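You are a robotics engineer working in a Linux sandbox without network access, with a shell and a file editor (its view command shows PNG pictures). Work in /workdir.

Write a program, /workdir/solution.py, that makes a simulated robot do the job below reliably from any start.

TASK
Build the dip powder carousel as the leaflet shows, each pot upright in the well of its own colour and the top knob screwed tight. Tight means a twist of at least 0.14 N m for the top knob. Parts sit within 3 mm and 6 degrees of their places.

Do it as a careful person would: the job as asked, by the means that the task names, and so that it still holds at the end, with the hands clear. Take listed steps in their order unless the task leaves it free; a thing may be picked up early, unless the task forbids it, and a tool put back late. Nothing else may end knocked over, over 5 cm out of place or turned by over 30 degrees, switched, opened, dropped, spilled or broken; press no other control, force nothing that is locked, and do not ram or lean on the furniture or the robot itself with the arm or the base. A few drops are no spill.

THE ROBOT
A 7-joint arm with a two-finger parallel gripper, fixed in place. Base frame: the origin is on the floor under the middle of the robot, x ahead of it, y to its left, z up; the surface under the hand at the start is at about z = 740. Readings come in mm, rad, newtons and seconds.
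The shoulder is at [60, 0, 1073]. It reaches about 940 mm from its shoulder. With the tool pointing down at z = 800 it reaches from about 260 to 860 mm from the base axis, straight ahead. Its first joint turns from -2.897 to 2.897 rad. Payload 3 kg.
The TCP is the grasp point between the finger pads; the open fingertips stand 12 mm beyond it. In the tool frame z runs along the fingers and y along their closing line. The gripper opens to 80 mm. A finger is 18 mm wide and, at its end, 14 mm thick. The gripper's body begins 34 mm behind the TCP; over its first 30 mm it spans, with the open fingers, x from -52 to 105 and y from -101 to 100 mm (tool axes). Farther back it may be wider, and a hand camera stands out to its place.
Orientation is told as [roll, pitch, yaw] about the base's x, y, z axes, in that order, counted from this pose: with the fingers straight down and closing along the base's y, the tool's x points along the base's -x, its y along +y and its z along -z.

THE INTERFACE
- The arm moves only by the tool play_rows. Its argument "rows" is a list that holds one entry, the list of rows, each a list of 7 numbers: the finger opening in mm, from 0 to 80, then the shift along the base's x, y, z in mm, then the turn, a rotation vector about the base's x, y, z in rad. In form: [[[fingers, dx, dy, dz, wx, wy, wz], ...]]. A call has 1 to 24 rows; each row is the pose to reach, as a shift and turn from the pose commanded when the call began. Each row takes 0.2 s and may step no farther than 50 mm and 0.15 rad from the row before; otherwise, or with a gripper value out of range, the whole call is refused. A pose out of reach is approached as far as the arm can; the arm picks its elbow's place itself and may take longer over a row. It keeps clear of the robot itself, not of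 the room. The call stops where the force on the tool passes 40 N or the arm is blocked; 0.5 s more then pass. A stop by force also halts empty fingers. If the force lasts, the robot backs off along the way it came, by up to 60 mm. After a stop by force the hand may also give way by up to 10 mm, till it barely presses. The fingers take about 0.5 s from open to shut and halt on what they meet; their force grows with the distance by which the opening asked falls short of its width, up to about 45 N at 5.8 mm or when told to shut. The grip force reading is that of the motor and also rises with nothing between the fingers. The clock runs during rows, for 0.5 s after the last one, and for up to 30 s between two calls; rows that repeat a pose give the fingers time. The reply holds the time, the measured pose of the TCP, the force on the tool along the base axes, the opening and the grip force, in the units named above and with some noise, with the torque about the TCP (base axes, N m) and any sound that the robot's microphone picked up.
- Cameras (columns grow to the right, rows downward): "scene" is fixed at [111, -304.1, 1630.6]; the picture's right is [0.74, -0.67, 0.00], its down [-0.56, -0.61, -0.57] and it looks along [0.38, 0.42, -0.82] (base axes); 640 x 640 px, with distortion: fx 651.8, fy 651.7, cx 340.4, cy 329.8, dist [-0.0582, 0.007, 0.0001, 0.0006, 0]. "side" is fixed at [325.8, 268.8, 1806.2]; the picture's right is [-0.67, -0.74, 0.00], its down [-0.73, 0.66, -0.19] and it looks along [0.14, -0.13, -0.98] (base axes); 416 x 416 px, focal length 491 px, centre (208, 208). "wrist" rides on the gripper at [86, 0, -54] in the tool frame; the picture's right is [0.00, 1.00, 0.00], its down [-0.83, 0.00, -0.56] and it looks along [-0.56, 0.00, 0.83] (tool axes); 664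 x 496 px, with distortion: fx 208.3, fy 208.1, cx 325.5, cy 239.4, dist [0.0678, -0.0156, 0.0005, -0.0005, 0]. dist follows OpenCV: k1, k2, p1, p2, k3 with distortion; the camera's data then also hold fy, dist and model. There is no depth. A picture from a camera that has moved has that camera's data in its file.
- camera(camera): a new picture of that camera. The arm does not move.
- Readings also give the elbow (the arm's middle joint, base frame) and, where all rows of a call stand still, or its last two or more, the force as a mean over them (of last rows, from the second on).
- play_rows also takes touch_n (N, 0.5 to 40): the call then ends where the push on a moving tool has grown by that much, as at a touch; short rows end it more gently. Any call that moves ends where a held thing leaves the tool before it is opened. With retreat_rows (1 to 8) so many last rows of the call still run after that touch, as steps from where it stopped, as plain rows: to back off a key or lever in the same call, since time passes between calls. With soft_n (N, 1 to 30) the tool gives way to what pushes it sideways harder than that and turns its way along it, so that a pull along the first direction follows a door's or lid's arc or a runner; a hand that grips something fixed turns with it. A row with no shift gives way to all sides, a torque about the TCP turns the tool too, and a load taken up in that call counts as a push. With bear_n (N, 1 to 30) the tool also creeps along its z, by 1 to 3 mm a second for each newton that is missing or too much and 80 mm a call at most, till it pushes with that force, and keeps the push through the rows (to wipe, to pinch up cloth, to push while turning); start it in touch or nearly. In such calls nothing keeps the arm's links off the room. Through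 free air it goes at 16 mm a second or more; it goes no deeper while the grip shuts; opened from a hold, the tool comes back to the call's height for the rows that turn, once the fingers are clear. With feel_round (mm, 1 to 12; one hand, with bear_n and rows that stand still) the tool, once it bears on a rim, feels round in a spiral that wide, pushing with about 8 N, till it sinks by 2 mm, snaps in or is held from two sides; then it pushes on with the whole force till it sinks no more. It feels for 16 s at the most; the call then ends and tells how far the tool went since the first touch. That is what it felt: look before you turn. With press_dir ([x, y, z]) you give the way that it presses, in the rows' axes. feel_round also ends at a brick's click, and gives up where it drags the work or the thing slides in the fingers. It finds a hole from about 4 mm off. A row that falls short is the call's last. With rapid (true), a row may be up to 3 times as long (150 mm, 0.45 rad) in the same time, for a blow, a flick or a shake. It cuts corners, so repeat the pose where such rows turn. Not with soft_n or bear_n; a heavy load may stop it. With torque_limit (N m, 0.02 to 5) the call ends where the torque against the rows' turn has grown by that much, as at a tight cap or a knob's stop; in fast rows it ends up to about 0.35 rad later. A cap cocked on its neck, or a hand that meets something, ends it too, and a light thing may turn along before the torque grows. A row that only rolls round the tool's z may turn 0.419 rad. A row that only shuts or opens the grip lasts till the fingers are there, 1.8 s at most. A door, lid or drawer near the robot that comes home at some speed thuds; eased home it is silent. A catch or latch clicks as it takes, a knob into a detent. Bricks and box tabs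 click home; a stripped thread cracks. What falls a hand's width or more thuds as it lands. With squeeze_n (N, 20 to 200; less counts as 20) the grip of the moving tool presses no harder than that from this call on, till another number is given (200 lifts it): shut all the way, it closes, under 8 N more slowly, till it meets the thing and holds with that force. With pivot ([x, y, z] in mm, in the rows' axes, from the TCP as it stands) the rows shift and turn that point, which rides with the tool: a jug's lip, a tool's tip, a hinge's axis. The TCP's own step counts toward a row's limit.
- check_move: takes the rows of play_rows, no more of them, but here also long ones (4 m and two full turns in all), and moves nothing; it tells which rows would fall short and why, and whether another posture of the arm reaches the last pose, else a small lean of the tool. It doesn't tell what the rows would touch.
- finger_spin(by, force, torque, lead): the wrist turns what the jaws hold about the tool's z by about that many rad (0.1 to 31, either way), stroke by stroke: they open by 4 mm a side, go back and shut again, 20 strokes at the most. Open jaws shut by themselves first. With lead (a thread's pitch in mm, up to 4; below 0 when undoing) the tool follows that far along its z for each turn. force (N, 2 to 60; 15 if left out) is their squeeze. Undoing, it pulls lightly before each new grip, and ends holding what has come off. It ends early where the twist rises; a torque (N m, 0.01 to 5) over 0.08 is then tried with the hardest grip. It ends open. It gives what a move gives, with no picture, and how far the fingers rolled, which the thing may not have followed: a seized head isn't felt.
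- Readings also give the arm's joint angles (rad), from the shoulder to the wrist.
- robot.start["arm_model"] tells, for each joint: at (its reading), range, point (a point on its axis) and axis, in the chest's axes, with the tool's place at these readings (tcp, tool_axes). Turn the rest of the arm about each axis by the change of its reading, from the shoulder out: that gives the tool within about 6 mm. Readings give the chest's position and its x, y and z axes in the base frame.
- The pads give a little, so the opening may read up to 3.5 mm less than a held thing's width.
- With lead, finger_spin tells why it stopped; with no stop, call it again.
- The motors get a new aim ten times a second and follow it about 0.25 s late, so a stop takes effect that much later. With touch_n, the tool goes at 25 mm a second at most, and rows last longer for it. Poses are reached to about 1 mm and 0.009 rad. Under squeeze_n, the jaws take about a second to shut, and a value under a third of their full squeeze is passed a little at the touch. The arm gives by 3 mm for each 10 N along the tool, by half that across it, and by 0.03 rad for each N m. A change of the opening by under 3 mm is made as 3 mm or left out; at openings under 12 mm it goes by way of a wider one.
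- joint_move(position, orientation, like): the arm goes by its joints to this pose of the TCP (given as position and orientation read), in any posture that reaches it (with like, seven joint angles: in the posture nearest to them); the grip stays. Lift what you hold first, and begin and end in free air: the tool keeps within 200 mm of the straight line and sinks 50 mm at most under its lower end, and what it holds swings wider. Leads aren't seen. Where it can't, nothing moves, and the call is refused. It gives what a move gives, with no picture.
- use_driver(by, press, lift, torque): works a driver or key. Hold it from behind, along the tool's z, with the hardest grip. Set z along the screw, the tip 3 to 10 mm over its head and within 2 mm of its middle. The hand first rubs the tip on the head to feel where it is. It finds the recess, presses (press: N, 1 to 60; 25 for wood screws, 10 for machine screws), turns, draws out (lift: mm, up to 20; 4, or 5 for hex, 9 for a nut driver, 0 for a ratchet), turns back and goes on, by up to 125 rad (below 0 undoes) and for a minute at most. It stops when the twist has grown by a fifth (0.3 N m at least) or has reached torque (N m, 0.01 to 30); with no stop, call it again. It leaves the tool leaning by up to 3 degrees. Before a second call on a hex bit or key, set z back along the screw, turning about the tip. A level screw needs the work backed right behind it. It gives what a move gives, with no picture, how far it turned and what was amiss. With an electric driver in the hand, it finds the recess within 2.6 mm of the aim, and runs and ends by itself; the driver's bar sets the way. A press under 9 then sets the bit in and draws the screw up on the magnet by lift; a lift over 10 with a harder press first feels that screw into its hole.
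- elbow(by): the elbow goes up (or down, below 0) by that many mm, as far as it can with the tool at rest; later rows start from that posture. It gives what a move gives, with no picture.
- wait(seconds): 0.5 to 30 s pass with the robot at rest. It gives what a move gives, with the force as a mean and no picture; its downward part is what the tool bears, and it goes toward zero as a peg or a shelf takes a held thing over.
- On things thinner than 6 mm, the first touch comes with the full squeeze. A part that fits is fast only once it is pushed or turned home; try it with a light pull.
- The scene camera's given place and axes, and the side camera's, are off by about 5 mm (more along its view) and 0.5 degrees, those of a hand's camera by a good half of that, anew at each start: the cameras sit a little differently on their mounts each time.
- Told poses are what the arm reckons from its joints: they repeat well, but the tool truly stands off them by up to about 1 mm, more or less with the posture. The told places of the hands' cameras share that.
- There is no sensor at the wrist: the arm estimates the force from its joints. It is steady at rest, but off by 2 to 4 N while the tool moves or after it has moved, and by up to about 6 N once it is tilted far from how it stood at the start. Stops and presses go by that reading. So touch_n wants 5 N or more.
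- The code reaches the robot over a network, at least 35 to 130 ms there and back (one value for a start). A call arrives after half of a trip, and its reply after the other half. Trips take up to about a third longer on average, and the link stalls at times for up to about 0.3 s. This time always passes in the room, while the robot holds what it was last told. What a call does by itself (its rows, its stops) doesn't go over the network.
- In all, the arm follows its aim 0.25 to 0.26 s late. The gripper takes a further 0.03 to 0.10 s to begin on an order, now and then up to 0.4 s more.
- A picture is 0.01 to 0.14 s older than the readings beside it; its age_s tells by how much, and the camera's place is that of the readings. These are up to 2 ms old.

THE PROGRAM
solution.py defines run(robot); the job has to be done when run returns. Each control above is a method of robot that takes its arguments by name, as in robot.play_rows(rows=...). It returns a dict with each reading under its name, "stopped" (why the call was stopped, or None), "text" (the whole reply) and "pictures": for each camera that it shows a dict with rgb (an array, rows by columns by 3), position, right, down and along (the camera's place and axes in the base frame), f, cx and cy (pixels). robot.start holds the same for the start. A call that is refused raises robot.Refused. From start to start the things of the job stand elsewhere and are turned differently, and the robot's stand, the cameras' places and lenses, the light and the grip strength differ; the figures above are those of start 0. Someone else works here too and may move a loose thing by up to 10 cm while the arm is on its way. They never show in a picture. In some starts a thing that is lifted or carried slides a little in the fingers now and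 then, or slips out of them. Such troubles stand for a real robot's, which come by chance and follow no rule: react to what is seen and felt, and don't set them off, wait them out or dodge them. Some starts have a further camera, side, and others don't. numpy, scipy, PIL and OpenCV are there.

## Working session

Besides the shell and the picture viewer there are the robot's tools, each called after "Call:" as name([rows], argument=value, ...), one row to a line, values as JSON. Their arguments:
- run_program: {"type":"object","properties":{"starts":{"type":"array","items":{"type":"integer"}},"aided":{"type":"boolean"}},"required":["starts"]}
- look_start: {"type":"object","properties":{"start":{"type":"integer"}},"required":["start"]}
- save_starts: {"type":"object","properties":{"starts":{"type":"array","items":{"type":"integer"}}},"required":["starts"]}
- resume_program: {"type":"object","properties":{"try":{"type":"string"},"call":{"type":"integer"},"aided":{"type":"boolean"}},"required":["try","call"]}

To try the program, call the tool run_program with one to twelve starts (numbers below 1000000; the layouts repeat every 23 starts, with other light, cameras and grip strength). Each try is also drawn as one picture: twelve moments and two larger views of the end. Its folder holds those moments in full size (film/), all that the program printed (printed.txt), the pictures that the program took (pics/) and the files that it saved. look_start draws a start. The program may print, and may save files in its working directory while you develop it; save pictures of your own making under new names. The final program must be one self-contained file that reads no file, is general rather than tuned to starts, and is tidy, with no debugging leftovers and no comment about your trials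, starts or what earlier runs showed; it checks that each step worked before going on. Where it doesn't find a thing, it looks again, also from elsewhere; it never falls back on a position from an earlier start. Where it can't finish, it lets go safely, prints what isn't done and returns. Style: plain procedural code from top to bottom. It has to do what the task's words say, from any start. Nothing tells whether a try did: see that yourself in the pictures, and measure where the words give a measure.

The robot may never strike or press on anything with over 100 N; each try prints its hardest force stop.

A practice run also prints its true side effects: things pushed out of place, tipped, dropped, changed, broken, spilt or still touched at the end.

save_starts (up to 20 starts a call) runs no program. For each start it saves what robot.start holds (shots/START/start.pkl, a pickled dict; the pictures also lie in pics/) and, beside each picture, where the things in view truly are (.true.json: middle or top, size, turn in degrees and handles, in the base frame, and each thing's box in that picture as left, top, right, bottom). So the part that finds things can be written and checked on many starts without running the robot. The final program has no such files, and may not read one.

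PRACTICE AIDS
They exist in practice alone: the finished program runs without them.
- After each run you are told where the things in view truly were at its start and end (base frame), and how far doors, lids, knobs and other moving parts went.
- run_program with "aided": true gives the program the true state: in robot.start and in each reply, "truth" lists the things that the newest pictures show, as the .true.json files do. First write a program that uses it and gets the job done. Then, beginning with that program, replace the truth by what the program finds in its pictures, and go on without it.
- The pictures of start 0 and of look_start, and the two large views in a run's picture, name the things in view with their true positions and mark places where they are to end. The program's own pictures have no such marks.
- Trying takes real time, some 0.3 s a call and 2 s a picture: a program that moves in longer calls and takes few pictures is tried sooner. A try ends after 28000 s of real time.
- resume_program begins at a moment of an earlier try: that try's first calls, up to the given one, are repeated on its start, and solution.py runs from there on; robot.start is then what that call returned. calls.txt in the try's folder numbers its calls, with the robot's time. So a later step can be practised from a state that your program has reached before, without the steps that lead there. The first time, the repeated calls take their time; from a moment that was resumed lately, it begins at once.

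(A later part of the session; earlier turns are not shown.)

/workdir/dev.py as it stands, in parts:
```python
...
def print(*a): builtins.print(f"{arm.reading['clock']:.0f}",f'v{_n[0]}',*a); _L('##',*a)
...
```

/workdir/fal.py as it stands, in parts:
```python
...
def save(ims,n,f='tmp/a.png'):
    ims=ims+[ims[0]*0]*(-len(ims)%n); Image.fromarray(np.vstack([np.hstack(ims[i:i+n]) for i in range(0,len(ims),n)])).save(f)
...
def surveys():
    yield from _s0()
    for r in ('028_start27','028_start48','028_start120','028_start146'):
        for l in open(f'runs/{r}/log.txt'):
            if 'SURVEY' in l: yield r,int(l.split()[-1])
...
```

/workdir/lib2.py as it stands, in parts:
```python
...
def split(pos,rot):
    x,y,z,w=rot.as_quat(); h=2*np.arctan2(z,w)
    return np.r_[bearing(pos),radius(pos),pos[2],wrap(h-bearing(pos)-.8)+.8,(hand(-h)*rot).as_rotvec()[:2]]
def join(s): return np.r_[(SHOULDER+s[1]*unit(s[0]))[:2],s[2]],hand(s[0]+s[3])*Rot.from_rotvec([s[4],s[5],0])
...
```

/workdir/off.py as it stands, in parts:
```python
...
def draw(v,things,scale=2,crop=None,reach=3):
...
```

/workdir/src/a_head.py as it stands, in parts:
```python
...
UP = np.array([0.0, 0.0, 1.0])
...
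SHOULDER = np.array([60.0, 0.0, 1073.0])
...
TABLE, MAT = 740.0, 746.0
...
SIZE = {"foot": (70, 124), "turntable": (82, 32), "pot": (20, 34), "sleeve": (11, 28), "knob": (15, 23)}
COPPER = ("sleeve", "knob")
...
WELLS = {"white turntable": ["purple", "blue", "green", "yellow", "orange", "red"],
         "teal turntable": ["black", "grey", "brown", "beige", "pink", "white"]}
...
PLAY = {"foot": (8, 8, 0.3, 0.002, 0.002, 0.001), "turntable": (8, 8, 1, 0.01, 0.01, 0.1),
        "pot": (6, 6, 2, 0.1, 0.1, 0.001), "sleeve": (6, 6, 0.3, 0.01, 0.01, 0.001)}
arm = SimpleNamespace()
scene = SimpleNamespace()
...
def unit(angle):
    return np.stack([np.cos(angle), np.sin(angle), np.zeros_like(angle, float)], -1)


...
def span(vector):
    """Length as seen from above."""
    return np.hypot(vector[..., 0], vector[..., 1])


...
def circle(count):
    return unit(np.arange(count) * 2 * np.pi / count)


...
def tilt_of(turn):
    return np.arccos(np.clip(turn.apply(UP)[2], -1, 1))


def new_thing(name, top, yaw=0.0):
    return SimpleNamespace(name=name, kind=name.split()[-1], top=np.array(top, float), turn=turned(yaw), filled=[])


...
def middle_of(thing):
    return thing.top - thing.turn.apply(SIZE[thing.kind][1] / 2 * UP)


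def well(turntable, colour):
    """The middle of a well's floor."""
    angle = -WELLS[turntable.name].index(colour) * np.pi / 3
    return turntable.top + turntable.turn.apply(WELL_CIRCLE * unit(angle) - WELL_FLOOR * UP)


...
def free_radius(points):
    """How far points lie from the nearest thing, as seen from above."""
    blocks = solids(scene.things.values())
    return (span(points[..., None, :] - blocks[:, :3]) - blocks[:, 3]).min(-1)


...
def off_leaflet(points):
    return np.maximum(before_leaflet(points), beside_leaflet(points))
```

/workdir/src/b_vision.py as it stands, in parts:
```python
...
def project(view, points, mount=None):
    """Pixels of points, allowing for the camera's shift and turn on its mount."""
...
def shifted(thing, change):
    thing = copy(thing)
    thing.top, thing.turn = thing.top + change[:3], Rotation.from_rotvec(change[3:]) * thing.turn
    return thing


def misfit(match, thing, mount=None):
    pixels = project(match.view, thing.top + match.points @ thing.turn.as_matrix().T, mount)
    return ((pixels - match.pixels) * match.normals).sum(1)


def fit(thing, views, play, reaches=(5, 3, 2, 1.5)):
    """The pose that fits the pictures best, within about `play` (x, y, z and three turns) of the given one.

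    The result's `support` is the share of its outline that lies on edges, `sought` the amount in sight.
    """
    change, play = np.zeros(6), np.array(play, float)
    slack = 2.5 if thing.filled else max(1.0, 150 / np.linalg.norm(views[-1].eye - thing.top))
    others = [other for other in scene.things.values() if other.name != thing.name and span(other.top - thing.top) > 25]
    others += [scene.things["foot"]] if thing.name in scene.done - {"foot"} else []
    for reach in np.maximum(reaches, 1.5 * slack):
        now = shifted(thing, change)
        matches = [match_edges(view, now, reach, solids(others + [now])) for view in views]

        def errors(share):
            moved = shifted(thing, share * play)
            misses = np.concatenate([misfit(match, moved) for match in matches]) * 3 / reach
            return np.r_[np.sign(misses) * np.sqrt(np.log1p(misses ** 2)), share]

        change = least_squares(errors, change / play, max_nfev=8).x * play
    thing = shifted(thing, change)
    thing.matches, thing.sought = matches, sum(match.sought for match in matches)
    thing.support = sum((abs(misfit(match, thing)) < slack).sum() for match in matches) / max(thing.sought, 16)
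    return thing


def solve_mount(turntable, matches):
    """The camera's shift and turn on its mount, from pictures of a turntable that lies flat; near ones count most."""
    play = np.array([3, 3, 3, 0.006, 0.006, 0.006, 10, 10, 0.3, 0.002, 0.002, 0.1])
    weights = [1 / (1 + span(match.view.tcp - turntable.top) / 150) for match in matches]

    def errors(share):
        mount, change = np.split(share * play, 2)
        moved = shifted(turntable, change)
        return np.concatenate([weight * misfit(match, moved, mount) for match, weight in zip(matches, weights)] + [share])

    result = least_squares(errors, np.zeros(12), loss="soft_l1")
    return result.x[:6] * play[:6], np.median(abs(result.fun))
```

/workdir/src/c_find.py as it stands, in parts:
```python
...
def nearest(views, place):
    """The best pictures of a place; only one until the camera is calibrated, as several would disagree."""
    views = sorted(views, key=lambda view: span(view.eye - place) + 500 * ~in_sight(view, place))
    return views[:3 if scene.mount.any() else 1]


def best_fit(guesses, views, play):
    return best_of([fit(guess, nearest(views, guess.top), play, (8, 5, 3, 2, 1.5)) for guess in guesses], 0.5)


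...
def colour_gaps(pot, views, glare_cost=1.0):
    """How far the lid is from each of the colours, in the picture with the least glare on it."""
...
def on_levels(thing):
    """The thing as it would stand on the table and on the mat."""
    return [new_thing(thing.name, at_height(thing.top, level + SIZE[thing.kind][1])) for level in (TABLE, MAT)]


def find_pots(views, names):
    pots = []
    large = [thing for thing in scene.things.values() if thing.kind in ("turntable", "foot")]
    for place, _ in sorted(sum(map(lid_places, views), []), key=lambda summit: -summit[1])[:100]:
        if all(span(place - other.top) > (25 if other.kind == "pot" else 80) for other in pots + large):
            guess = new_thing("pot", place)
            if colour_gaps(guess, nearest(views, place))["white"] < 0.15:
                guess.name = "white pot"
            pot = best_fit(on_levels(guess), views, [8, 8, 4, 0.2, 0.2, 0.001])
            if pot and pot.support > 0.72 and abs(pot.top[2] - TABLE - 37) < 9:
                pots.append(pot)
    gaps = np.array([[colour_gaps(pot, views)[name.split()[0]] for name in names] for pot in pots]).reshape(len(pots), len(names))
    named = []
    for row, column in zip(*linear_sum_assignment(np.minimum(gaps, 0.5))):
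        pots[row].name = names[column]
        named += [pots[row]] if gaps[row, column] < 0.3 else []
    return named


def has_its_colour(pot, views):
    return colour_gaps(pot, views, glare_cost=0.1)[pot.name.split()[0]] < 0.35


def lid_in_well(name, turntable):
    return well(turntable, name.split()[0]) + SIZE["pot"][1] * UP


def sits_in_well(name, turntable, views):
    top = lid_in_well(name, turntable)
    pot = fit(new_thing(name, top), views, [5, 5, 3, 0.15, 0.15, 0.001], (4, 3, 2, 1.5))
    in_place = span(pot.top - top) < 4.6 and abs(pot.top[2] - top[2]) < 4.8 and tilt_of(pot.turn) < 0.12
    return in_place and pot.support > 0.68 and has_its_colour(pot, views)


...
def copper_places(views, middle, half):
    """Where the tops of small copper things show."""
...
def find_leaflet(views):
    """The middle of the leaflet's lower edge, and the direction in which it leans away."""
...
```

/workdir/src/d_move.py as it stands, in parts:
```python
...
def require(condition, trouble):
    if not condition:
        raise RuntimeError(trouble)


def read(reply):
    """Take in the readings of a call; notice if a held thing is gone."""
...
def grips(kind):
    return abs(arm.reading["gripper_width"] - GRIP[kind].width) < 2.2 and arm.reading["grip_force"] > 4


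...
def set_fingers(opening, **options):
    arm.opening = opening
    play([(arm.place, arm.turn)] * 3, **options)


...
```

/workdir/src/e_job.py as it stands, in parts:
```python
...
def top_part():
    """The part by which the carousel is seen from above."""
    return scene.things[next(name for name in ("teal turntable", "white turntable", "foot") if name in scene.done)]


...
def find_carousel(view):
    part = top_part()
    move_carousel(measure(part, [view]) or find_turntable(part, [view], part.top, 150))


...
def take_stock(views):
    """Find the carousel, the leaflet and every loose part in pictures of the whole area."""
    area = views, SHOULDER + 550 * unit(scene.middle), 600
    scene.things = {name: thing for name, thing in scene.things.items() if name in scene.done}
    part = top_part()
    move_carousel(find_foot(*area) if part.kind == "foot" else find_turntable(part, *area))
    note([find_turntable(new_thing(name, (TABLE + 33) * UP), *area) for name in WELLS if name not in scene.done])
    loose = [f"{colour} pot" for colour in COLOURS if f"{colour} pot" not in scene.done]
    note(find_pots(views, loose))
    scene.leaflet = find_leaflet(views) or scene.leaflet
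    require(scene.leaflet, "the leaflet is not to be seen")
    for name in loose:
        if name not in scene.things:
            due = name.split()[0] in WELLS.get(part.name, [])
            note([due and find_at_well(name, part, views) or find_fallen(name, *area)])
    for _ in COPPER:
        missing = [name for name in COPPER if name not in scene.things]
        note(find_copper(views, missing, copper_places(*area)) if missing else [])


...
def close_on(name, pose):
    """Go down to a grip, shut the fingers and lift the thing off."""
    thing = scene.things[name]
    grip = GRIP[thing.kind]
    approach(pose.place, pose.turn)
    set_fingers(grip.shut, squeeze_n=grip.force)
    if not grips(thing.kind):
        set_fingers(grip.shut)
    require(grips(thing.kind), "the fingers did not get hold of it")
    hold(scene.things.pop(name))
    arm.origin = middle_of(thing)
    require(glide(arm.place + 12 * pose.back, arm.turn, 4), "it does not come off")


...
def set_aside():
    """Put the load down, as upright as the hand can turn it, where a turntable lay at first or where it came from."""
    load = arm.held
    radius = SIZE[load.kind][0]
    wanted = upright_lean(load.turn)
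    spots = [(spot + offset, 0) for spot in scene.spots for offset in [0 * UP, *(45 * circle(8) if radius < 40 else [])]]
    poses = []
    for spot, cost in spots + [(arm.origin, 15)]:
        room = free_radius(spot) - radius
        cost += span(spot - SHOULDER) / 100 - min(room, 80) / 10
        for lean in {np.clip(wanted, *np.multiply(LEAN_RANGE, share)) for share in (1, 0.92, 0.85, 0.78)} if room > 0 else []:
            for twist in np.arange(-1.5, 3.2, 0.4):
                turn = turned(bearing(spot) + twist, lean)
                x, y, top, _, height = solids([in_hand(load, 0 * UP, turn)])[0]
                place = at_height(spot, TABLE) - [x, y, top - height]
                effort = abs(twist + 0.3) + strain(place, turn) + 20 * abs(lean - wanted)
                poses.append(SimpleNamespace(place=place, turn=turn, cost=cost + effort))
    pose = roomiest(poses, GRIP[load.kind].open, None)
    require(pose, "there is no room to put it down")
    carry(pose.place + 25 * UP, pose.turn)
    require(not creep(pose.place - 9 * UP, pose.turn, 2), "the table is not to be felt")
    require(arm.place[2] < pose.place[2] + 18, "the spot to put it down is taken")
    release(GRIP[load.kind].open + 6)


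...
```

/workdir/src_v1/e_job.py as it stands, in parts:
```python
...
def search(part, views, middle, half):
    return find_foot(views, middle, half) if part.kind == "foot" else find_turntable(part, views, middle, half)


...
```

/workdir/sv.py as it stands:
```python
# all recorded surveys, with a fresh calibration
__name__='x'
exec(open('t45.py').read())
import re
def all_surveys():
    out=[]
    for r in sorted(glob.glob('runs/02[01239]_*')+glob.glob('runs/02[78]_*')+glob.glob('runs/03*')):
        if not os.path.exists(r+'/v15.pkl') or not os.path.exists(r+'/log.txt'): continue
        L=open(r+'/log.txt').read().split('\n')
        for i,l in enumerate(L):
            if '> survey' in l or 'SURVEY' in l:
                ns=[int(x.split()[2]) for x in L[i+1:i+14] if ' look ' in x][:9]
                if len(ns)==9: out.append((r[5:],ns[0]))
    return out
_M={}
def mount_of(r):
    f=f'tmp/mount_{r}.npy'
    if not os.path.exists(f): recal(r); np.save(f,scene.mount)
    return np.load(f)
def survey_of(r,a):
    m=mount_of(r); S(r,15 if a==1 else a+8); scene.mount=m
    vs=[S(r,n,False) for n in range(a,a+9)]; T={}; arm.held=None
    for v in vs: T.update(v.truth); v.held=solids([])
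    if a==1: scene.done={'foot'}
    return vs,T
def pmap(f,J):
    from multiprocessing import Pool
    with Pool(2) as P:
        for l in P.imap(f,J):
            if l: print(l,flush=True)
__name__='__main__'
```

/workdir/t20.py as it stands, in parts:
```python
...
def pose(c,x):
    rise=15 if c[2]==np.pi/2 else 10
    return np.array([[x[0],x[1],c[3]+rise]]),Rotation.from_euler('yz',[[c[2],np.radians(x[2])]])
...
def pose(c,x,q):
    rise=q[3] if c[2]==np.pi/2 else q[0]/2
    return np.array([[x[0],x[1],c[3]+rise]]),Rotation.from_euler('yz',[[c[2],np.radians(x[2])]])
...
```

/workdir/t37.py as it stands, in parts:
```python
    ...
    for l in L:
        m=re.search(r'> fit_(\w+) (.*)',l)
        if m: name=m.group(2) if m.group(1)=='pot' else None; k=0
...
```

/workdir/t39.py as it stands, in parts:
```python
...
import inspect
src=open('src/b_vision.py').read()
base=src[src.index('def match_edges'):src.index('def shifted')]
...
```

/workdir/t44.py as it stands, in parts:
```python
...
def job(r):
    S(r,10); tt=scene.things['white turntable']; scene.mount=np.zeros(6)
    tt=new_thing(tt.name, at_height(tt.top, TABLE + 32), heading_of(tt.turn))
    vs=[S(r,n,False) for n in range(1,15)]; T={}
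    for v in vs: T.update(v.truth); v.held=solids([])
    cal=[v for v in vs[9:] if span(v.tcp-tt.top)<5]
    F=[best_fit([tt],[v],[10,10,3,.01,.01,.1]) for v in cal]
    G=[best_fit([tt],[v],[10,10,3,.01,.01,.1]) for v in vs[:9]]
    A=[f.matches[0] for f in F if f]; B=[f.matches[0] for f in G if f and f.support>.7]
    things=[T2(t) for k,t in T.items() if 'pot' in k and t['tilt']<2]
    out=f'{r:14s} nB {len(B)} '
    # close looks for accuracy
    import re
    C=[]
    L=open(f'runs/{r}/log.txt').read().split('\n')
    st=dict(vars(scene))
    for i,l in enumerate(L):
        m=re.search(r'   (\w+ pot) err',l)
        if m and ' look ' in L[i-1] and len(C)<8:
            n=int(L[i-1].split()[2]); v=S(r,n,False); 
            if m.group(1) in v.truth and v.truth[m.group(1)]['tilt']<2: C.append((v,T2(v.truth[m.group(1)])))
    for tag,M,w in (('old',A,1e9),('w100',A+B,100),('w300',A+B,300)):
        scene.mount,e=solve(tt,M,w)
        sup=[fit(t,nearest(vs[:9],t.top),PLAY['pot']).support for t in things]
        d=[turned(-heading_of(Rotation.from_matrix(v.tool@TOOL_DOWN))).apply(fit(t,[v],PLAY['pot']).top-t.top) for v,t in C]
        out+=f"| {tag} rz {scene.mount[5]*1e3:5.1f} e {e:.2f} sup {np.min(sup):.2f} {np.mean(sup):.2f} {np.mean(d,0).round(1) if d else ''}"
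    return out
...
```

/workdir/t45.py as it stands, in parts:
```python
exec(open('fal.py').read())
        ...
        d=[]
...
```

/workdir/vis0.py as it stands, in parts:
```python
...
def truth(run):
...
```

```bash
cd /workdir && grep -l -i "squeeze" runs/0{0,1}*/*.py 2>/dev/null | head -20; ls runs/007_start0 runs/003_* | head -30; for r in runs/02[0179]_* runs/03*; do echo -n "$(basename $r): "; grep -E "^[0-9]+ +width 3[78]" $r/log.txt | awk '{printf "%s ", $4}' | cut -c1-90; echo; done
```

```text
runs/008_start4/solution.py
runs/013_start0/solution.py
runs/017_start0/solution.py
runs/018_start1/solution.py
runs/018_start2/solution.py
runs/018_start3/solution.py
runs/018_start4/solution.py
runs/018_start5/solution.py
runs/018_start6/solution.py
runs/019_start1/solution.py
runs/019_start6/solution.py
runs/019_start7/solution.py
runs/003_start0:
calls.txt
film
film.png
foot.pkl
knob.pkl
leaf0.pkl
leaf1.pkl
leaf2.pkl
leaf3.pkl
pics
pots.pkl
pots_scene.pkl
pots_side.pkl
printed.txt
red.pkl
solution.py
teal.pkl
white.pkl
white2.pkl
020_start2: 16.6 17.8 14.4 14.3 14.0 14.7 17.9 14.5 17.7 17.2 18.0 17.5 17.6 

020_start8: 14.6 14.3 15.0 14.9 14.7 14.2 14.0 14.2 14.4 15.2 15.3 15.0 

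021_start10: 13.3 11.4 11.7 15.3 12.8 11.7 14.0 13.6 13.9 13.5 11.2 12.8 

021_start11: 13.0 14.4 13.9 14.1 14.3 14.2 15.1 14.0 13.9 14.5 11.6 14.5 13.7 

021_start3: 12.5 12.2 12.8 10.5 12.1 12.5 12.9 10.6 12.6 10.6 

021_start4: 10.8 13.4 12.6 13.5 12.6 13.8 13.4 12.4 13.4 13.5 13.2 11.4 

021_start5: 12.6 15.5 14.6 14.4 14.8 13.2 13.8 15.4 12.6 14.9 15.3 12.8 14.9 

021_start9: 13.3 13.9 13.6 13.5 14.3 12.7 14.3 13.7 14.2 14.2 13.9 13.2 14.3 

027_start23: 19.5 18.9 19.5 18.2 19.0 20.1 18.8 19.6 19.0 18.8 19.8 19.2 19.6 

027_start27: 11.0 12.1 13.2 12.0 11.4 11.2 12.4 

027_start33: 12.9 15.5 13.9 13.3 15.6 13.1 16.2 12.6 16.3 15.8 15.9 14.8 14.7 13.5 

027_start9: 14.0 13.5 13.3 14.2 14.1 

029_start27: 11.2 12.8 11.3 11.2 11.0 12.2 10.9 11.6 11.8 13.3 12.2 11.6 12.2 11.8 10.6 13.1 11.2 12.1 

029_start9: 13.0 14.0 14.3 13.7 12.6 12.6 12.9 14.1 13.4 14.2 13.6 13.5 14.6 13.4 14.1 13.6 14.2 13.2 

030_start120: 17.1 13.9 17.4 

030_start74: 9.7 8.4 7.6 8.0 9.6 9.0 9.6 

030_start99: 16.9 16.7 16.0 18.6 15.7 
ls: cannot access 'runs/007_start0': No such file or directory
```

```bash
cd /workdir && for r in runs/00[789]_* runs/01[0-5]_*; do if grep -q -i "squeeze" $r/solution.py 2>/dev/null; then echo "== $r"; grep -n -i "squeeze\|force=" $r/solution.py | head -5| cut -c1-200; head -c 1800 $r/printed.txt; fi; done
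```

```text
== runs/008_start4
52:        p=c(n+' powder pot'); go([*p[:2],880],yaw(45,-12),g=52); go([*p[:2],810]); fine(p+[0,0,11]); go(S.cp,g=g,hold=2,squeeze_n=sq); show('grip '+n); go([*S.cp[:2],840]); show('  lifted')
61:    p=c('spacer sleeve'); go([*p[:2],900],yaw(0),g=40); go([*p[:2],800]); fine(p+[0,0,12]); go(S.cp,g=0,hold=2,squeeze_n=200); show('grip sleeve'); go([*S.cp[:2],905]); snap('sleeve')
grip 6.3 [391.5, -197.0, 772.0] [-0.2, 0.0, 0.7] [-0.1, -0.07, -0.07] 25.4 35.3  []
down 13.2 [516.2, -9.5, 876.6] [-1.1, 1.5, 0.3] [-0.36, -0.14, 0.01] 0.0 27.4 stopped in row 7: the force on the tool changed by []
    [('white ', [392.0, -198.0, 756.0], -82.0, 0)]
grip red 22.6 [464.7, 224.6, 773.9] [-1.7, 1.8, 0.3] [-0.36, -0.22, -0.17] 38.9 2.9  []
  lifted 23.6 [464.3, 224.7, 839.5] [-0.7, 0.7, -1.1] [-0.09, -0.08, -0.17] 38.9 3.8  []
  down 31.7 [463.1, 12.4, 784.9] [-0.3, 2.4, 0.4] [-0.36, -0.05, -0.16] 38.9 3.6  []
  swing 34.8 [471.3, -43.9, 787.1] [-0.8, 1.4, -1.0] [-0.25, -0.12, -0.32] 38.9 3.8  []
    [('white ', [392.0, -198.0, 756.0], -82.0, 0), ('carous', [516.0, -9.0, 802.0], -173.0, 0), ('red po', [466.0, -52.0, 768.0], -109.0, 5)]
grip purple 45.3 [402.6, 224.6, 773.5] [-1.1, 0.6, 0.9] [-0.22, -0.1, -0.18] 38.6 5.8  []
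  lifted 46.3 [401.7, 224.9, 840.0] [-0.8, 0.7, -0.4] [-0.32, -0.05, -0.28] 38.6 5.8  []
  down 56.1 [507.6, 48.0, 785.3] [-0.7, 2.4, 0.7] [-0.45, -0.17, 0.08] 38.6 6.1  []
  swing 59.2 [463.4, 12.9, 787.1] [-1.0, 1.4, 0.0] [-0.22, -0.05, -0.09] 38.6 5.9  []
    [('white ', [392.0, -198.0, 756.0], -82.0, 0), ('carous', [516.0, -9.0, 802.0], -173.0, 0), ('purple', [420.0, 38.0, 760.0], -120.0, 90)]
grip blue 69.3 [526.1, 161.2, 774.0] [-0.9, -0.2, -0.7] [-0.18, -0.17, -0.07] 38.3 9.3  []
  lifted 70.3 [526.0, 160.9, 839.9] [-0.7, 0.6, 0.4] [-0.3, -0.13, -0.2] 38.3 9.6  []
SHORT [560.91661296  26.09270409 825.        ] [591.   52.6 835.8]
  down 81.4 [560.3, 27.3, 784.8] [0.8, 0.5, 0.6] [-0.3, -0.03, 0.05] 38.3 9.1  []
  swing 83.2 [560.0, 27.3, 786.9] [0.6, 1.2, -0.4] [-0.41, 0.02, -0.1] 38.3 9.6  []
SHORT [508.06713325  47.44527992 786.5       ] [560.   27.3 786.8]
    [('white ', [392.0, -198.0, 756.0], -82.0, 0), ('carous', [516.0, -9.== runs/013_start0
44:        travel(p+790*UP,hand(h),50); travel(p+790*UP,hand(h)); travel(p+760*UP,hand(h),step=4,touch_n=6); say('at'); jaws(0,squeeze_n=20); say('grip'); snap(f'kg{i}')
46:    jaws(0,squeeze_n=200); say('hard'); up(); snap('kl')
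51:        note(robot.finger_spin(by=6.3,force=15,torque=.2,lead=1.25)); say('spin'); snap(f'ks{i}')
at [597.  353.8 759.7] [0.002 0.    0.086] F [-2.5, -0.9, 0.8] T [0.16, -0.25, 0.05] w 49.9 0.0 ['mean force: [-2.14, -1.24, 0.92]']
grip [596.9 353.9 759.7] [0.002 0.    0.086] F [-2.5, -1.0, 1.0] T [0.18, -0.24, 0.05] w 29.0 17.8 ['mean force: [-2.44, -1.09, 0.84]']
at [596.4 352.9 760.6] [-0.003 -0.004  1.658] F [0.0, -0.3, -0.2] T [0.09, 0.03, 0.06] w 49.9 0.0 ['mean force: [-0.04, -0.38, -0.3]']
grip [596.4 352.9 760.6] [-0.003 -0.004  1.658] F [-0.1, -0.2, -0.2] T [0.09, 0.04, 0.06] w 28.8 19.1 ['mean force: [-0.06, -0.34, -0.25]']
hard [596.4 352.9 760.6] [-0.003 -0.004  1.658] F [-0.1, -0.4, -0.3] T [0.1, 0.03, 0.07] w 28.6 43.8 ['mean force: [-0.09, -0.37, -0.27]']
touch [535.1  54.2 875.4] [ 0.    -0.002  0.108] F [-1.1, -1.1, 0.5] T [0.19, 0.08, 0.17] w 28.6 43.2 ["stopped in row 9: the force on the tool changed by as much as was asked; the commanded pose now lies on the row's line, as far along as the tool got"]
spin [535.9  54.4 874.5] [-0.005  0.005  0.094] F [-0.7, -0.9, 0.5] T [0.21, -0.01, 0.08] w 44.6 0.0 ['mean force: [-0.67, -0.96, 0.43]', 'fingers rolled: 6.301', 'strokes: 4']
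spin [536.1  54.4 874. ] [-0.012  0.007  0.073] F [-0.1, 0.5, -0.6] T [0.1, 0.04, 0.04] w 44.9 0.1 ['mean force: [-0.24, 0.54, -0.54]', 'fingers rolled: 6.301', 'strokes: 4']
spin [535.5  54.4 874.1] [-0.017  0.002  0.047] F [0.9, -0.9, -0.7] T [0.21, 0.07, -0.01] w 44.9 0.0 ['mean force: [0.91, -1.15, -0.79]', 'fingers rolled: 6.301', 'strokes: 4']
```

```bash
cd /workdir && sed -n 50,53p runs/008_start4/solution.py | cut -c1-250; grep -A0 "^grip" runs/008_start4/printed.txt | cut -c1-150; grep -i "broke\|crack" -r runs/00*/printed.txt runs/01*/printed.txt | head -5 | cut -c1-250; ls runs | head -30 | tr '\n' ' '; for r in runs/009*; do grep -n "go(S.cp" $r/solution.py | cut -c1-250; grep "^grip" $r/printed.txt | cut -c1-140; done
```

```text
    go([*S.cp[:2],833],touch_n=8,step=5); show('down'); go(S.cp,g=30,hold=3); go(S.cp+[0,0,70],g=50); tr('white turntable')
    for k,(n,g,sq) in enumerate([('red',38,200),('purple',37,200),('blue',36,200),('green',35,200),('yellow',0,20),('orange',39,200)]):
        p=c(n+' powder pot'); go([*p[:2],880],yaw(45,-12),g=52); go([*p[:2],810]); fine(p+[0,0,11]); go(S.cp,g=g,hold=2,squeeze_n=sq); show('grip '+n); go([*S.cp[:2],840]); show('  lifted')
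        f=c('carousel foot'); b=S.T['white turntable']['yaw']+240-60*k
grip 6.3 [391.5, -197.0, 772.0] [-0.2, 0.0, 0.7] [-0.1, -0.07, -0.07] 25.4 35.3  []
--
grip red 22.6 [464.7, 224.6, 773.9] [-1.7, 1.8, 0.3] [-0.36, -0.22, -0.17] 38.9 2.9  []
--
grip purple 45.3 [402.6, 224.6, 773.5] [-1.1, 0.6, 0.9] [-0.22, -0.1, -0.18] 38.6 5.8  []
--
grip blue 69.3 [526.1, 161.2, 774.0] [-0.9, -0.2, -0.7] [-0.18, -0.17, -0.07] 38.3 9.3  []
--
grip green 96.1 [402.1, 295.9, 774.0] [0.1, 1.2, 0.9] [-0.29, -0.13, -0.08] 38.3 13.3  []
--
grip yellow 124.4 [586.3, 394.2, 768.3] [-0.3, 0.3, 0.4] [-0.31, -0.08, -0.05] 37.3 18.6  []
--
grip orange 144.7 [352.2, 122.0, 878.4] [0.5, 0.2, 0.5] [-0.21, -0.09, -0.1] 38.9 0.0  []
--
grip sleeve 165.4 [600.3, 238.5, 772.1] [-0.5, 0.7, -0.2] [-0.2, 0.01, -0.09] 20.8 34.7  []
--
grip teal 180.9 [594.6, -218.8, 768.2] [1.0, 1.2, -0.8] [-0.38, -0.14, -0.21] 25.1 35.6  []
002_start0 003_start0 004_start0 005_start1 006_start0 006_start1 006_start11 006_start2 006_start4 006_start5 006_start6 006_start9 007_start4 008_start4 009_start4 010_start23 010_start24 010_start25 010_start26 010_start29 010_start31 010_start32 010_start33 011_start0 012_start0 013_start0 014_start0 015_start0 016_start46 016_start47 41:    go(p,R,hold=1); e=np.array(p)-S.p; go(S.cp+e,hold=1)
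50:        fine([*w[:2],z]); go(S.cp,g=0,hold=2); go(S.cp+[0,0,4]); show(f'lift {z}'); go(S.cp+[0,0,30]); show('   more'); 
51:        if z!=768: go([*w[:2],z+1]); go(S.cp,g=40,hold=2)
54:    go([*S.cp[:2],833],touch_n=8,step=5); show('down'); go(S.cp,g=30,hold=3); go(S.cp+[0,0,70],g=50); tr('white turntable')
57:        p=c(n+' powder pot'); go([*p[:2],890],yaw(45,-12),g=52); go([*p[:2],810]); fine(p+[0,0,10]); go(S.cp,g=g,hold=2); go([*S.cp[:2],840]); show('lifted '+n); assert S.r['grip_force']>4
60:        go([*S.cp[:2],795],touch_n=5,step=5); go([*S.cp[:2],788],touch_n=5,step=1); show('  down'); snap(f'potin{k}'); go(S.cp+[0,0,1.5]); z=S.cp[2]
65:        go(S.cp,g=46,hold=2); go(S.cp+[0,0,40]); go(S.cp+dirv(b+60*(k<5))*30+[0,0,60]); snap(f'after{k}'); tr('white turntable','carousel foot',n+' powder pot')
66:    p=c('spacer sleeve'); go([*p[:2],900],yaw(0),g=40); go([*p[:2],800]); fine(p+[0,0,10]); go(S.cp,g=0,hold=2); show('grip sleeve'); go([*S.cp[:2],905]); snap('sleeve')
67:    f=c('carousel foot'); fine([*f[:2],897]); snap('sleeve_over'); go([*S.cp[:2],833],touch_n=8,step=5); show('down'); go(S.cp,g=27,hold=3); go(S.cp+[0,0,80],g=40); snap('sleeve_on'); tr('spacer sleeve','white turntable')
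69:    go([*w[:2],910],yaw(20-d/2)); go([*w[:2],800]); fine([*w[:2],768]); go(S.cp,g=0,hold=2); show('grip teal'); go([*S.cp[:2],912])
70:    go([*f[:2],912],yaw(20+d/2)); fine([*f[:2],898]); snap('teal_over'); go([*S.cp[:2],852],touch_n=6,step=4); go([*S.cp[:2],842],touch_n=6,step=1); show('down'); go(S.cp,g=34,hold=3); go(S.cp+[0,0,70],g=50); snap('teal_on'); tr('teal turntable','
```

```bash
cd /workdir && python - <<'E'
p='src/e_job.py'; s=open(p).read()
s=s.replace('''    if not grips(thing.kind):
        set_fingers(grip.shut)
''','''    if not grips(thing.kind) or arm.reading["grip_force"] < 11:
        set_fingers(max(grip.shut - 3, 0))
''')
s=s.replace('''    spots = [(spot + offset, 0) for spot in scene.spots for offset in [0 * UP, *(45 * circle(8) if radius < 40 else [])]]
    poses = []
    for spot, cost in spots + [(arm.origin, 15)]:
        room = free_radius(spot) - radius
        cost += span(spot - SHOULDER) / 100 - min(room, 80) / 10
''','''    offsets = [0 * UP, *(45 * circle(8) if radius < 40 else [])]
    poses = []
    for spot in [spot + offset for spot in scene.spots for offset in offsets] + [arm.origin]:
        room = free_radius(spot) - radius
        cost = span(spot - SHOULDER) / 100 - min(room, 80) / 10
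        cost += 15 * (spot is arm.origin) + 30 * sum(span(spot - tried) < 50 for tried in arm.tried)
''')
s=s.replace("poses.append(SimpleNamespace(place=place, turn=turn, cost=cost + effort))","poses.append(SimpleNamespace(place=place, turn=turn, spot=spot, cost=cost + effort))")
s=s.replace('''    require(pose, "there is no room to put it down")
''','''    require(pose, "there is no room to put it down")
    arm.tried.append(pose.spot)
''')
s=s.replace("    arm.origin = middle_of(thing)\n","    arm.origin, arm.tried = middle_of(thing), []\n")
open(p,'w').write(s)
E
cat > reg2.py <<'E'
exec(open('sv.py').read())
import sys,fnmatch
def job(x):
    r,a=x; vs,T=survey_of(r,a); old=scene.things.get('knob'); t0=time.time()
    if a==1: scene.things={'foot':new_thing('foot',864*UP)}
    try: take_stock(vs)
    except RuntimeError as e: return f'{r} {a} {e}'
    out=[]; lo=9
    for n,t in T.items():
        if n in scene.done or n.split()[-1] not in SIZE or not 700<t['centre'][2]<775: continue
        f=scene.things.get(n)
        if not f: out.append(f'MISS {n} {t["centre"]} {t["tilt"]}'); continue
        e=middle_of(f)-t['centre']
        if span(e)>4 or abs(np.degrees(tilt_of(f.turn))-t['tilt'])>25: out.append(f"BAD {n} {e.round()} {tilt_of(f.turn):.1f}/{t['tilt']}")
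        elif 'pot' in n and t['tilt']<20 and f.support<0.8: out.append(f'low {n} {f.support:.2f}')
    kb=scene.things.get('knob')
    if not kb or kb.support<0.5 or (old and span(middle_of(old)-middle_of(kb))>10): out.append(f'knob {kb and (kb.top.round(),round(kb.support,2))} was {old and old.top.round()}')
    return out and f"{r} {a} {time.time()-t0:.0f}s {' | '.join(out)}"
J=[x for x in all_surveys() if any(fnmatch.fnmatch(x[0],p) for p in sys.argv[1:])]
[mount_of(r) for r in {r for r,_ in J}]; print(len(J),'surveys')
pmap(job,J)
E
time timeout 570 python reg2.py '030*' '021*' '020*'
```

```text
69 surveys
030_start120 99 15s knob (array([636.,  35., 764.]), np.float64(0.75)) was [651.  58. 782.]
030_start74 82 14s knob (array([514., 145., 764.]), np.float64(0.7)) was [506. 168. 782.]
030_start74 108 21s knob (array([429., 198., 765.]), np.float64(0.69)) was [908. 466. 769.]
030_start74 130 21s BAD green pot [ 5. -2.  1.] 3.1/180
030_start74 167 15s knob (array([415., 213., 764.]), np.float64(0.67)) was [424. 236. 783.]
030_start99 1 23s low green pot 0.76 | low beige pot 0.43
030_start99 20 15s low green pot 0.77 | low beige pot 0.73 | low grey pot 0.79 | BAD sleeve [49. 25. -1.] 1.6/0 | knob (array([694., 644., 769.]), np.float64(0.33)) was [378. 683. 765.]
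030_start99 31 22s low beige pot 0.43
030_start99 40 20s low orange pot 0.79 | low green pot 0.78 | low beige pot 0.41
030_start99 49 19s low green pot 0.78 | low beige pot 0.78 | BAD sleeve [154. 109.   1.] 1.6/0
030_start99 60 45s low red pot 0.70 | MISS orange pot [233.0, 390.0, 763.0] 0 | low green pot 0.36 | low purple pot 0.72 | low brown pot 0.72 | low black pot 0.57
030_start99 69 16s low black pot 0.79
030_start99 81 16s knob (array([588.,  90., 765.]), np.float64(0.63)) was [613.  97. 782.]
030_start99 108 28s low orange pot 0.72 | low purple pot 0.77 | low brown pot 0.78 | low black pot 0.77
030_start99 119 21s low red pot 0.78 | low purple pot 0.77
030_start99 130 21s low grey pot 0.76
real	9m30.009s
user	0m0.608s
sys	0m0.106s
```

```bash
cd /workdir && pkill -f reg2.py; cat > t48.py <<'E'
exec(open('sv.py').read())
ims=[]
for a in (1,20,49,60):
    vs,T=survey_of('030_start99',a)
    if a==1: print(T.get('leaflet'))
    area = vs, SHOULDER + 550 * unit(scene.middle), 600
    for n in COPPER: scene.things.pop(n,None)
    for k,t in T.items():
        if 'pot' in k: scene.things[k]=T2(t)
    scene.leaflet=find_leaflet(vs); print(a,scene.leaflet,off_leaflet(np.array([442,627,766.])),copper_places(*area))
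    if a in(1,60):
      for n in ('beige pot','green pot','orange pot'):
        t=T2(T[n]); nv=nearest(vs,t.top); f=fit(t,nv,[8,8,4,.2,.2,.001],(8,5,3,2,1.5)); print(n,f.support,[(m.sought,int((abs(misfit(m,f))<1).sum()),int((abs(misfit(m,f))<1.5).sum())) for m in f.matches])
        for v in nv:
            c=project(v,f.top[None])[0]; ims.append(np.array(draw(v,[f],5,[int(x) for x in (c[0]-24,c[1]-24,c[0]+24,c[1]+24)],1.5).resize((200,200))))
save(ims,6)
E
python t48.py
```

```text
None
1 namespace(foot=array([141.65, 458.41, 740.  ]), away=array([0.4 , 0.92, 0.  ])) -16.811548208246023 [array([663.54, 673.53, 766.  ]), array([497.54, 637.53, 766.  ]), array([ 95.54, 405.53, 766.  ]), array([181.54, 315.53, 766.  ])]
beige pot 0.65625 [(np.int64(64), 49, 64), (np.int64(64), 35, 37), (np.int64(0), 0, 0)]
green pot 0.0 [(np.int64(0), 0, 0), (np.int64(0), 0, 0), (np.int64(0), 0, 0)]
orange pot 0.8802083333333334 [(np.int64(64), 58, 64), (np.int64(64), 47, 55), (np.int64(64), 64, 64)]
20 namespace(foot=array([146.23, 456.42, 740.  ]), away=array([0.4 , 0.92, 0.  ])) -21.811548208245966 [array([689.54, 637.53, 766.  ]), array([637.54, 715.53, 766.  ]), array([495.54, 639.53, 766.  ]), array([461.54, -70.47, 766.  ])]
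49 namespace(foot=array([145.79, 452.78, 740.  ]), away=array([0.37, 0.93, 0.  ])) -13.28278580786315 [array([499.54, 153.53, 766.  ]), array([689.54, 637.53, 766.  ]), array([637.54, 713.53, 766.  ]), array([453.54, -62.47, 766.  ])]Traceback (most recent call last):
  File "/workdir/t48.py", line 10, in <module>
    scene.leaflet=find_leaflet(vs); print(a,scene.leaflet,off_leaflet(np.array([442,627,766.])),copper_places(*area))
                                                          ~~~~~~~~~~~^^^^^^^^^^^^^^^^^^^^^^^^^^
  File "<string>", line 159, in off_leaflet
  File "<string>", line 151, in before_leaflet
AttributeError: 'NoneType' object has no attribute 'foot'
```

View /workdir/tmp/a.png

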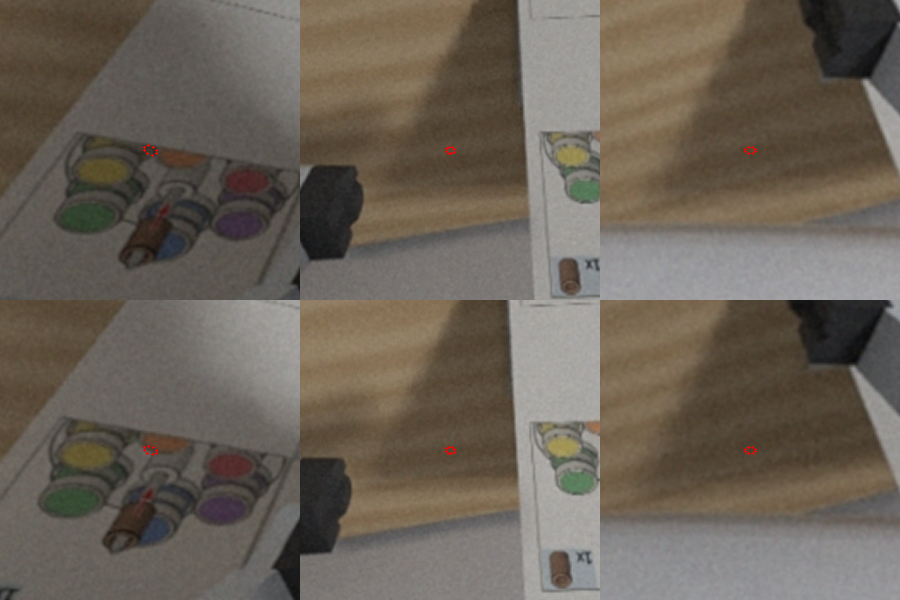

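```bash
cd /workdir && python - <<'E'
p='src/e_job.py'; s=open(p).read()
s=s.replace('''    scene.leaflet = find_leaflet(views) or scene.leaflet
''','''    last_seen, scene.leaflet = scene.leaflet, None
    scene.leaflet = find_leaflet(views) or last_seen
''')
open(p,'w').write(s)
E
sed -i 's/    scene.leaflet=find_leaflet(vs); print/    scene.leaflet=None; scene.leaflet=find_leaflet(vs); print/' t48.py; python t48.py
```

```text
None
1 namespace(foot=array([553.  , 566.71, 740.  ]), away=array([0.69, 0.73, 0.  ])) 41.30722274153465 [array([381.54, 677.53, 766.  ]), array([441.54, 625.53, 766.  ]), array([ 95.54, 405.53, 766.  ]), array([473.54, -76.47, 766.  ])]
beige pot 0.65625 [(np.int64(64), 49, 64), (np.int64(64), 35, 37), (np.int64(0), 0, 0)]
green pot 0.71875 [(np.int64(64), 49, 64), (np.int64(64), 35, 63), (np.int64(64), 54, 64)]
orange pot 0.8802083333333334 [(np.int64(64), 58, 64), (np.int64(64), 47, 55), (np.int64(64), 64, 64)]
20 namespace(foot=array([556.63, 563.27, 740.  ]), away=array([0.69, 0.73, 0.  ])) 41.30722274153468 [array([377.54, 677.53, 766.  ]), array([441.54, 627.53, 766.  ]), array([461.54, -70.47, 766.  ]), array([ 65.54, 433.53, 766.  ])]
49 namespace(foot=array([556.63, 563.27, 740.  ]), away=array([0.69, 0.73, 0.  ])) 41.30722274153468 [array([499.54, 153.53, 766.  ]), array([441.54, 625.53, 766.  ]), array([453.54, -62.47, 766.  ]), array([489.54, -20.47, 766.  ])]
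60 namespace(foot=array([553.  , 566.71, 740.  ]), away=array([0.69, 0.73, 0.  ])) 41.30722274153465 [array([495.54, 151.53, 766.  ]), array([441.54, 625.53, 766.  ]), array([127.54, 373.53, 766.  ]), array([561.54, -82.47, 766.  ])]
beige pot 0.9583333333333334 [(np.int64(44), 44, 44), (np.int64(36), 33, 33), (np.int64(64), 61, 62)]
green pot 0.6726190476190477 [(np.int64(64), 49, 63), (np.int64(40), 20, 32), (np.int64(64), 44, 63)]
orange pot 0.734375 [(np.int64(64), 38, 49), (np.int64(64), 46, 59), (np.int64(64), 57, 64)]
```

View /workdir/tmp/a.png

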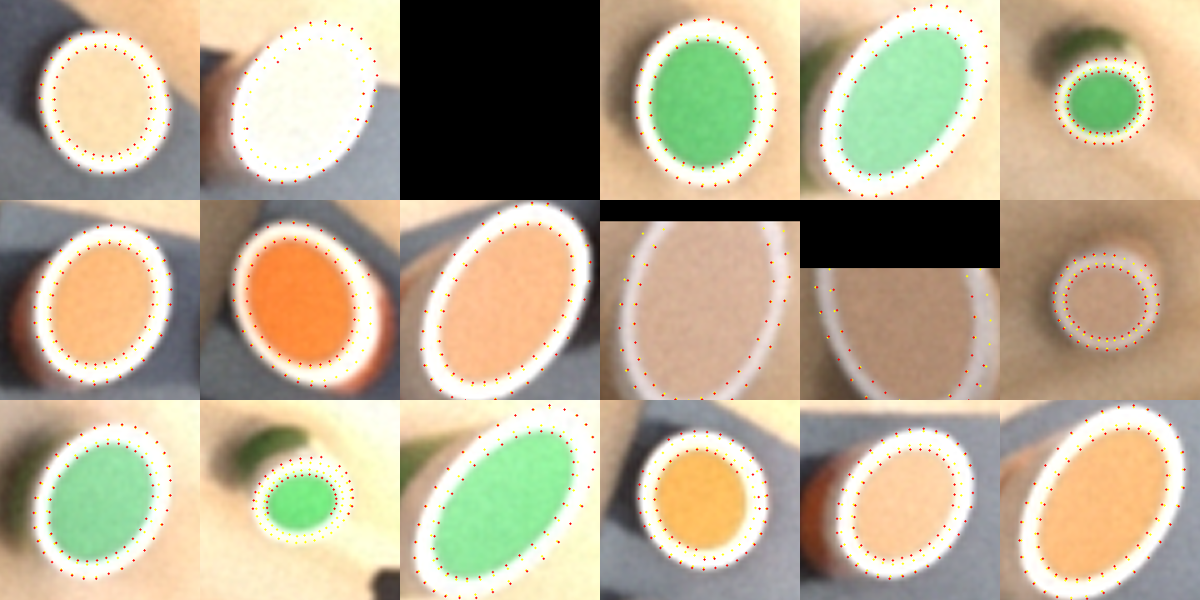

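```bash
cd /workdir && cat > t49.py <<'E'
exec(open('sv.py').read())
os.environ['OMP_NUM_THREADS']='1'; cv2.setNumThreads(1)
src=open('src/b_vision.py').read(); base=src[src.index('def fit('):src.index('def solve_mount')]
def job(x):
    r,a=x; vs,T=survey_of(r,a); out=f'{r} {a} '
    large=[t for t in scene.things.values() if t.kind in('turntable','foot')]
    scene.things={t.name:t for t in large}
    P=[];
    for place,_ in sorted(sum(map(lid_places,vs),[]),key=lambda s:-s[1])[:100]:
        if all(span(place-q)>25 for q in P) and all(span(place-t.top)>80 for t in large): P.append(place)
    for sl in (1.0,1.5):
        exec(base.replace('max(1.0,',f'max({sl},'),globals()); tr=[];fa=[]
        for place in P:
            g=new_thing('pot',place)
            if colour_gaps(g,nearest(vs,place))['white']<0.15: g.name='white pot'
            pot=best_fit(on_levels(g),vs,[8,8,4,.2,.2,.001])
            if not pot or abs(pot.top[2]-TABLE-37)>9: continue
            ok=any('pot' in k and t['tilt']<20 and span(pot.top-t['centre'])<6 for k,t in T.items())
            (tr if ok else fa).append((round(float(pot.support),2),g.name[0],int(pot.sought)))
        out+=f'| {sl} n{len(tr)} true {[x[0] for x in sorted(tr)[:3]]} false {sorted(fa)[::-1][:2]}'
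    return out
J=[('030_start99',1),('030_start99',60),('030_start99',108),('030_start74',1),('030_start120',1),('027_start33',1),('027_start27',68),('029_start27',29),('021_start10',1),('029_start9',1),('020_start8',1),('028_start146',1)]
J=[j for j in J if j in all_surveys()]
pmap(job,J)
E
export OMP_NUM_THREADS=1 OPENBLAS_NUM_THREADS=1; time python t49.py
```

```text
030_start99 1 | 1.0 n12 true [0.7, 0.76, 0.81] false [(0.59, 'w', 32)]| 1.5 n12 true [0.8, 0.92, 0.93] false [(0.66, 'w', 32), (0.54, 'w', 96)]
030_start99 60 | 1.0 n12 true [0.62, 0.64, 0.66] false []| 1.5 n12 true [0.91, 0.94, 0.94] false []
030_start99 108 | 1.0 n11 true [0.63, 0.66, 0.72] false [(0.53, 'w', 32), (0.53, 'w', 32)]| 1.5 n11 true [0.82, 0.89, 0.92] false [(0.69, 'w', 32), (0.56, 'w', 32)]
030_start74 1 | 1.0 n12 true [0.91, 0.96, 0.98] false []| 1.5 n12 true [0.97, 0.97, 0.98] false [(0.58, 'p', 114), (0.55, 'p', 114)]
030_start120 1 | 1.0 n12 true [0.95, 0.95, 0.95] false []| 1.5 n12 true [0.96, 0.97, 0.97] false [(0.54, 'p', 147), (0.52, 'p', 192)]
027_start33 1 | 1.0 n12 true [0.85, 0.88, 0.89] false []| 1.5 n12 true [0.95, 0.96, 0.96] false []
027_start27 68 | 1.0 n5 true [0.95, 0.98, 1.0] false []| 1.5 n5 true [0.97, 0.99, 1.0] false [(0.62, 'w', 64)]
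029_start27 29 | 1.0 n10 true [0.93, 0.95, 0.95] false []| 1.5 n10 true [0.96, 0.97, 0.97] false [(0.52, 'p', 120)]
021_start10 1 | 1.0 n12 true [0.95, 0.96, 0.96] false [(0.59, 'w', 32)]| 1.5 n12 true [0.98, 0.98, 0.99] false [(0.59, 'w', 32), (0.51, 'p', 180)]
029_start9 1 | 1.0 n12 true [0.89, 0.95, 0.96] false [(0.55, 'p', 192)]| 1.5 n12 true [0.93, 0.96, 0.97] false [(0.65, 'p', 192)]
020_start8 1 | 1.0 n12 true [0.91, 0.96, 0.96] false []| 1.5 n12 true [0.92, 0.97, 0.98] false []
028_start146 1 | 1.0 n12 true [0.91, 0.93, 0.94] false []| 1.5 n12 true [0.94, 0.96, 0.96] false []
real	0m45.135s
user	1m25.052s
sys	0m1.000s
```

```bash
cd /workdir && export OMP_NUM_THREADS=1 OPENBLAS_NUM_THREADS=1; python - <<'E'
p='src/b_vision.py'; s=open(p).read()
s=s.replace("slack = 2.5 if thing.filled else max(1.0, 150 / np.linalg.norm(views[-1].eye - thing.top))","slack = 2.5 if thing.filled else 1.5")
s=s.replace("np.maximum(reaches, 1.5 * slack)","np.maximum(reaches, 1.4 * slack)")
s=s.replace("def fit(thing, views, play, reaches=(5, 3, 2, 1.5)):","def fit(thing, views, play, reaches=(8, 5, 3, 2, 2)):")
open(p,'w').write(s)
p='src/c_find.py'; s=open(p).read()
s=s.replace("fit(guess, nearest(views, guess.top), play, (8, 5, 3, 2, 1.5))","fit(guess, nearest(views, guess.top), play)").replace("(4, 3, 2, 1.5))","(4, 3, 2, 2))")
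s=s.replace("pot.support > 0.72 and abs(pot.top[2] - TABLE - 37)","pot.support > 0.74 and abs(pot.top[2] - TABLE - 37)")
open(p,'w').write(s)
E
cat > t50.py <<'E'
exec(open('sv.py').read())
cv2.setNumThreads(1)
def job(r):
    L=open(f'runs/{r}/log.txt').read().split('\n'); m0=mount_of(r); name=None; out={k:[] for k in('well','emptywell','take','empty','sleeve','esleeve')}; E=[]
    for i,l in enumerate(L):
        m=re.search(r'> fit_(\w+) (.*)',l)
        if m: name=m.group(2); k=0
        if '> survey' in l: name=None
        if not(name and ' look ' in l): continue
        k+=1; v=S(r,int(l.split()[2])); scene.mount=m0
        if arm.held: continue
        if name in scene.things and name.split()[-1] in('pot','sleeve') and span(scene.things[name].top-v.tcp)<8 and name in v.truth and span(v.truth[name]['centre']-v.tcp)<8 and v.truth[name]['tilt']<12 and v.truth[name]['centre'][2]<770:
            th=scene.things[name]; f=fit(th,[v],PLAY[th.kind]); sl=th.kind=='sleeve'
            out['sleeve' if sl else 'take'].append(f.support)
            g=shifted(th,np.r_[(30 if sl else 44)*unit(i*1.),0,0,0])
            if free_radius(g.top)>(12 if sl else 20):
                f=fit(g,[v],PLAY[th.kind]); out['esleeve' if sl else 'empty'].append(f.support*(sl or has_its_colour(f,[v])))
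        elif 'pot' in name and name.split()[0] in WELLS.get(top_part().name,[]) and span(well(top_part(),name.split()[0])-v.tcp)<12:
            try: find_carousel(v)
            except RuntimeError: continue
            top=lid_in_well(name,top_part()); pot=fit(new_thing(name,top),[v],[5,5,3,.15,.15,.001],(4,3,2,2))
            there=name in v.truth and span(v.truth[name]['centre']-top)<6
            if there: E.append([-pot.support,span(pot.top-top),abs(pot.top[2]-top[2]),tilt_of(pot.turn)])
            else: out['emptywell'].append(pot.support)
            if there!=bool(sits_in_well(name,top_part(),[v])): print('WRONG',r,l,name,there)
    f=lambda k,g:f'{k} {g(out[k]):.2f}' if out[k] else ''
    return f"{r} well {np.max(E,0)} {f('emptywell',max)} {f('take',min)} {f('empty',max)} {f('sleeve',min)} {f('esleeve',max)}"
pmap(job,[r[5:] for r in sorted(glob.glob('runs/02[0179]_*'))])
E
time python t50.py
```

```text
020_start2 well [-0.88  2.03  1.55  0.04] emptywell 0.47 take 0.86 empty 0.33 sleeve 0.94 esleeve 0.50
020_start8 well [-0.88  2.9   2.38  0.04]  take 0.72 empty 0.47 sleeve 1.00 esleeve 0.44
021_start10 well [-0.83  2.4   2.12  0.04] emptywell 0.34 take 0.73 empty 0.33 sleeve 0.91 esleeve 0.62
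021_start11 well [-0.84  1.69  1.31  0.04] emptywell 0.20 take 0.83 empty 0.39 sleeve 0.97 esleeve 0.62
021_start3 well [-0.91  1.8   1.58  0.03]  take 0.70 empty 0.30 sleeve 0.91 esleeve 0.25
021_start4 well [-0.88  2.11  2.13  0.02] emptywell 0.25 take 0.73 empty 0.27 sleeve 0.97 esleeve 0.32
021_start5 well [-0.83  2.14  1.93  0.04] emptywell 0.38 take 0.69 empty 0.33 sleeve 1.00 esleeve 0.47
021_start9 well [-0.88  1.83  1.26  0.03] emptywell 0.33 take 0.81 empty 0.28 sleeve 0.94 esleeve 0.34
027_start23 well [-0.88  2.87  2.31  0.04] emptywell 0.25 take 0.00 empty 0.34 sleeve 0.97 esleeve 0.31
027_start27 well [-0.86  1.92  2.48  0.03] emptywell 0.30 take 0.00 empty 0.25 sleeve 1.00 esleeve 0.47
027_start33 well [-0.84  2.17  2.13  0.05] emptywell 0.33 take 0.72 empty 0.34 sleeve 0.97 esleeve 0.72
027_start9 well [-0.98  1.48  1.41  0.02] emptywell 0.50 take 0.92 empty 0.22  
029_start27 well [-0.81  2.87  2.49  0.13] emptywell 0.28 take 0.00 empty 0.36 sleeve 1.00 esleeve 0.31
029_start9 well [-0.88  1.87  1.54  0.03] emptywell 0.38 take 0.83 empty 0.38 sleeve 0.97 esleeve 0.28
WRONG 029_start27 1731 look 171 [466.   18.8 914.7]  white pot True
real	0m29.993s
user	0m47.895s
sys	0m1.540s
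```

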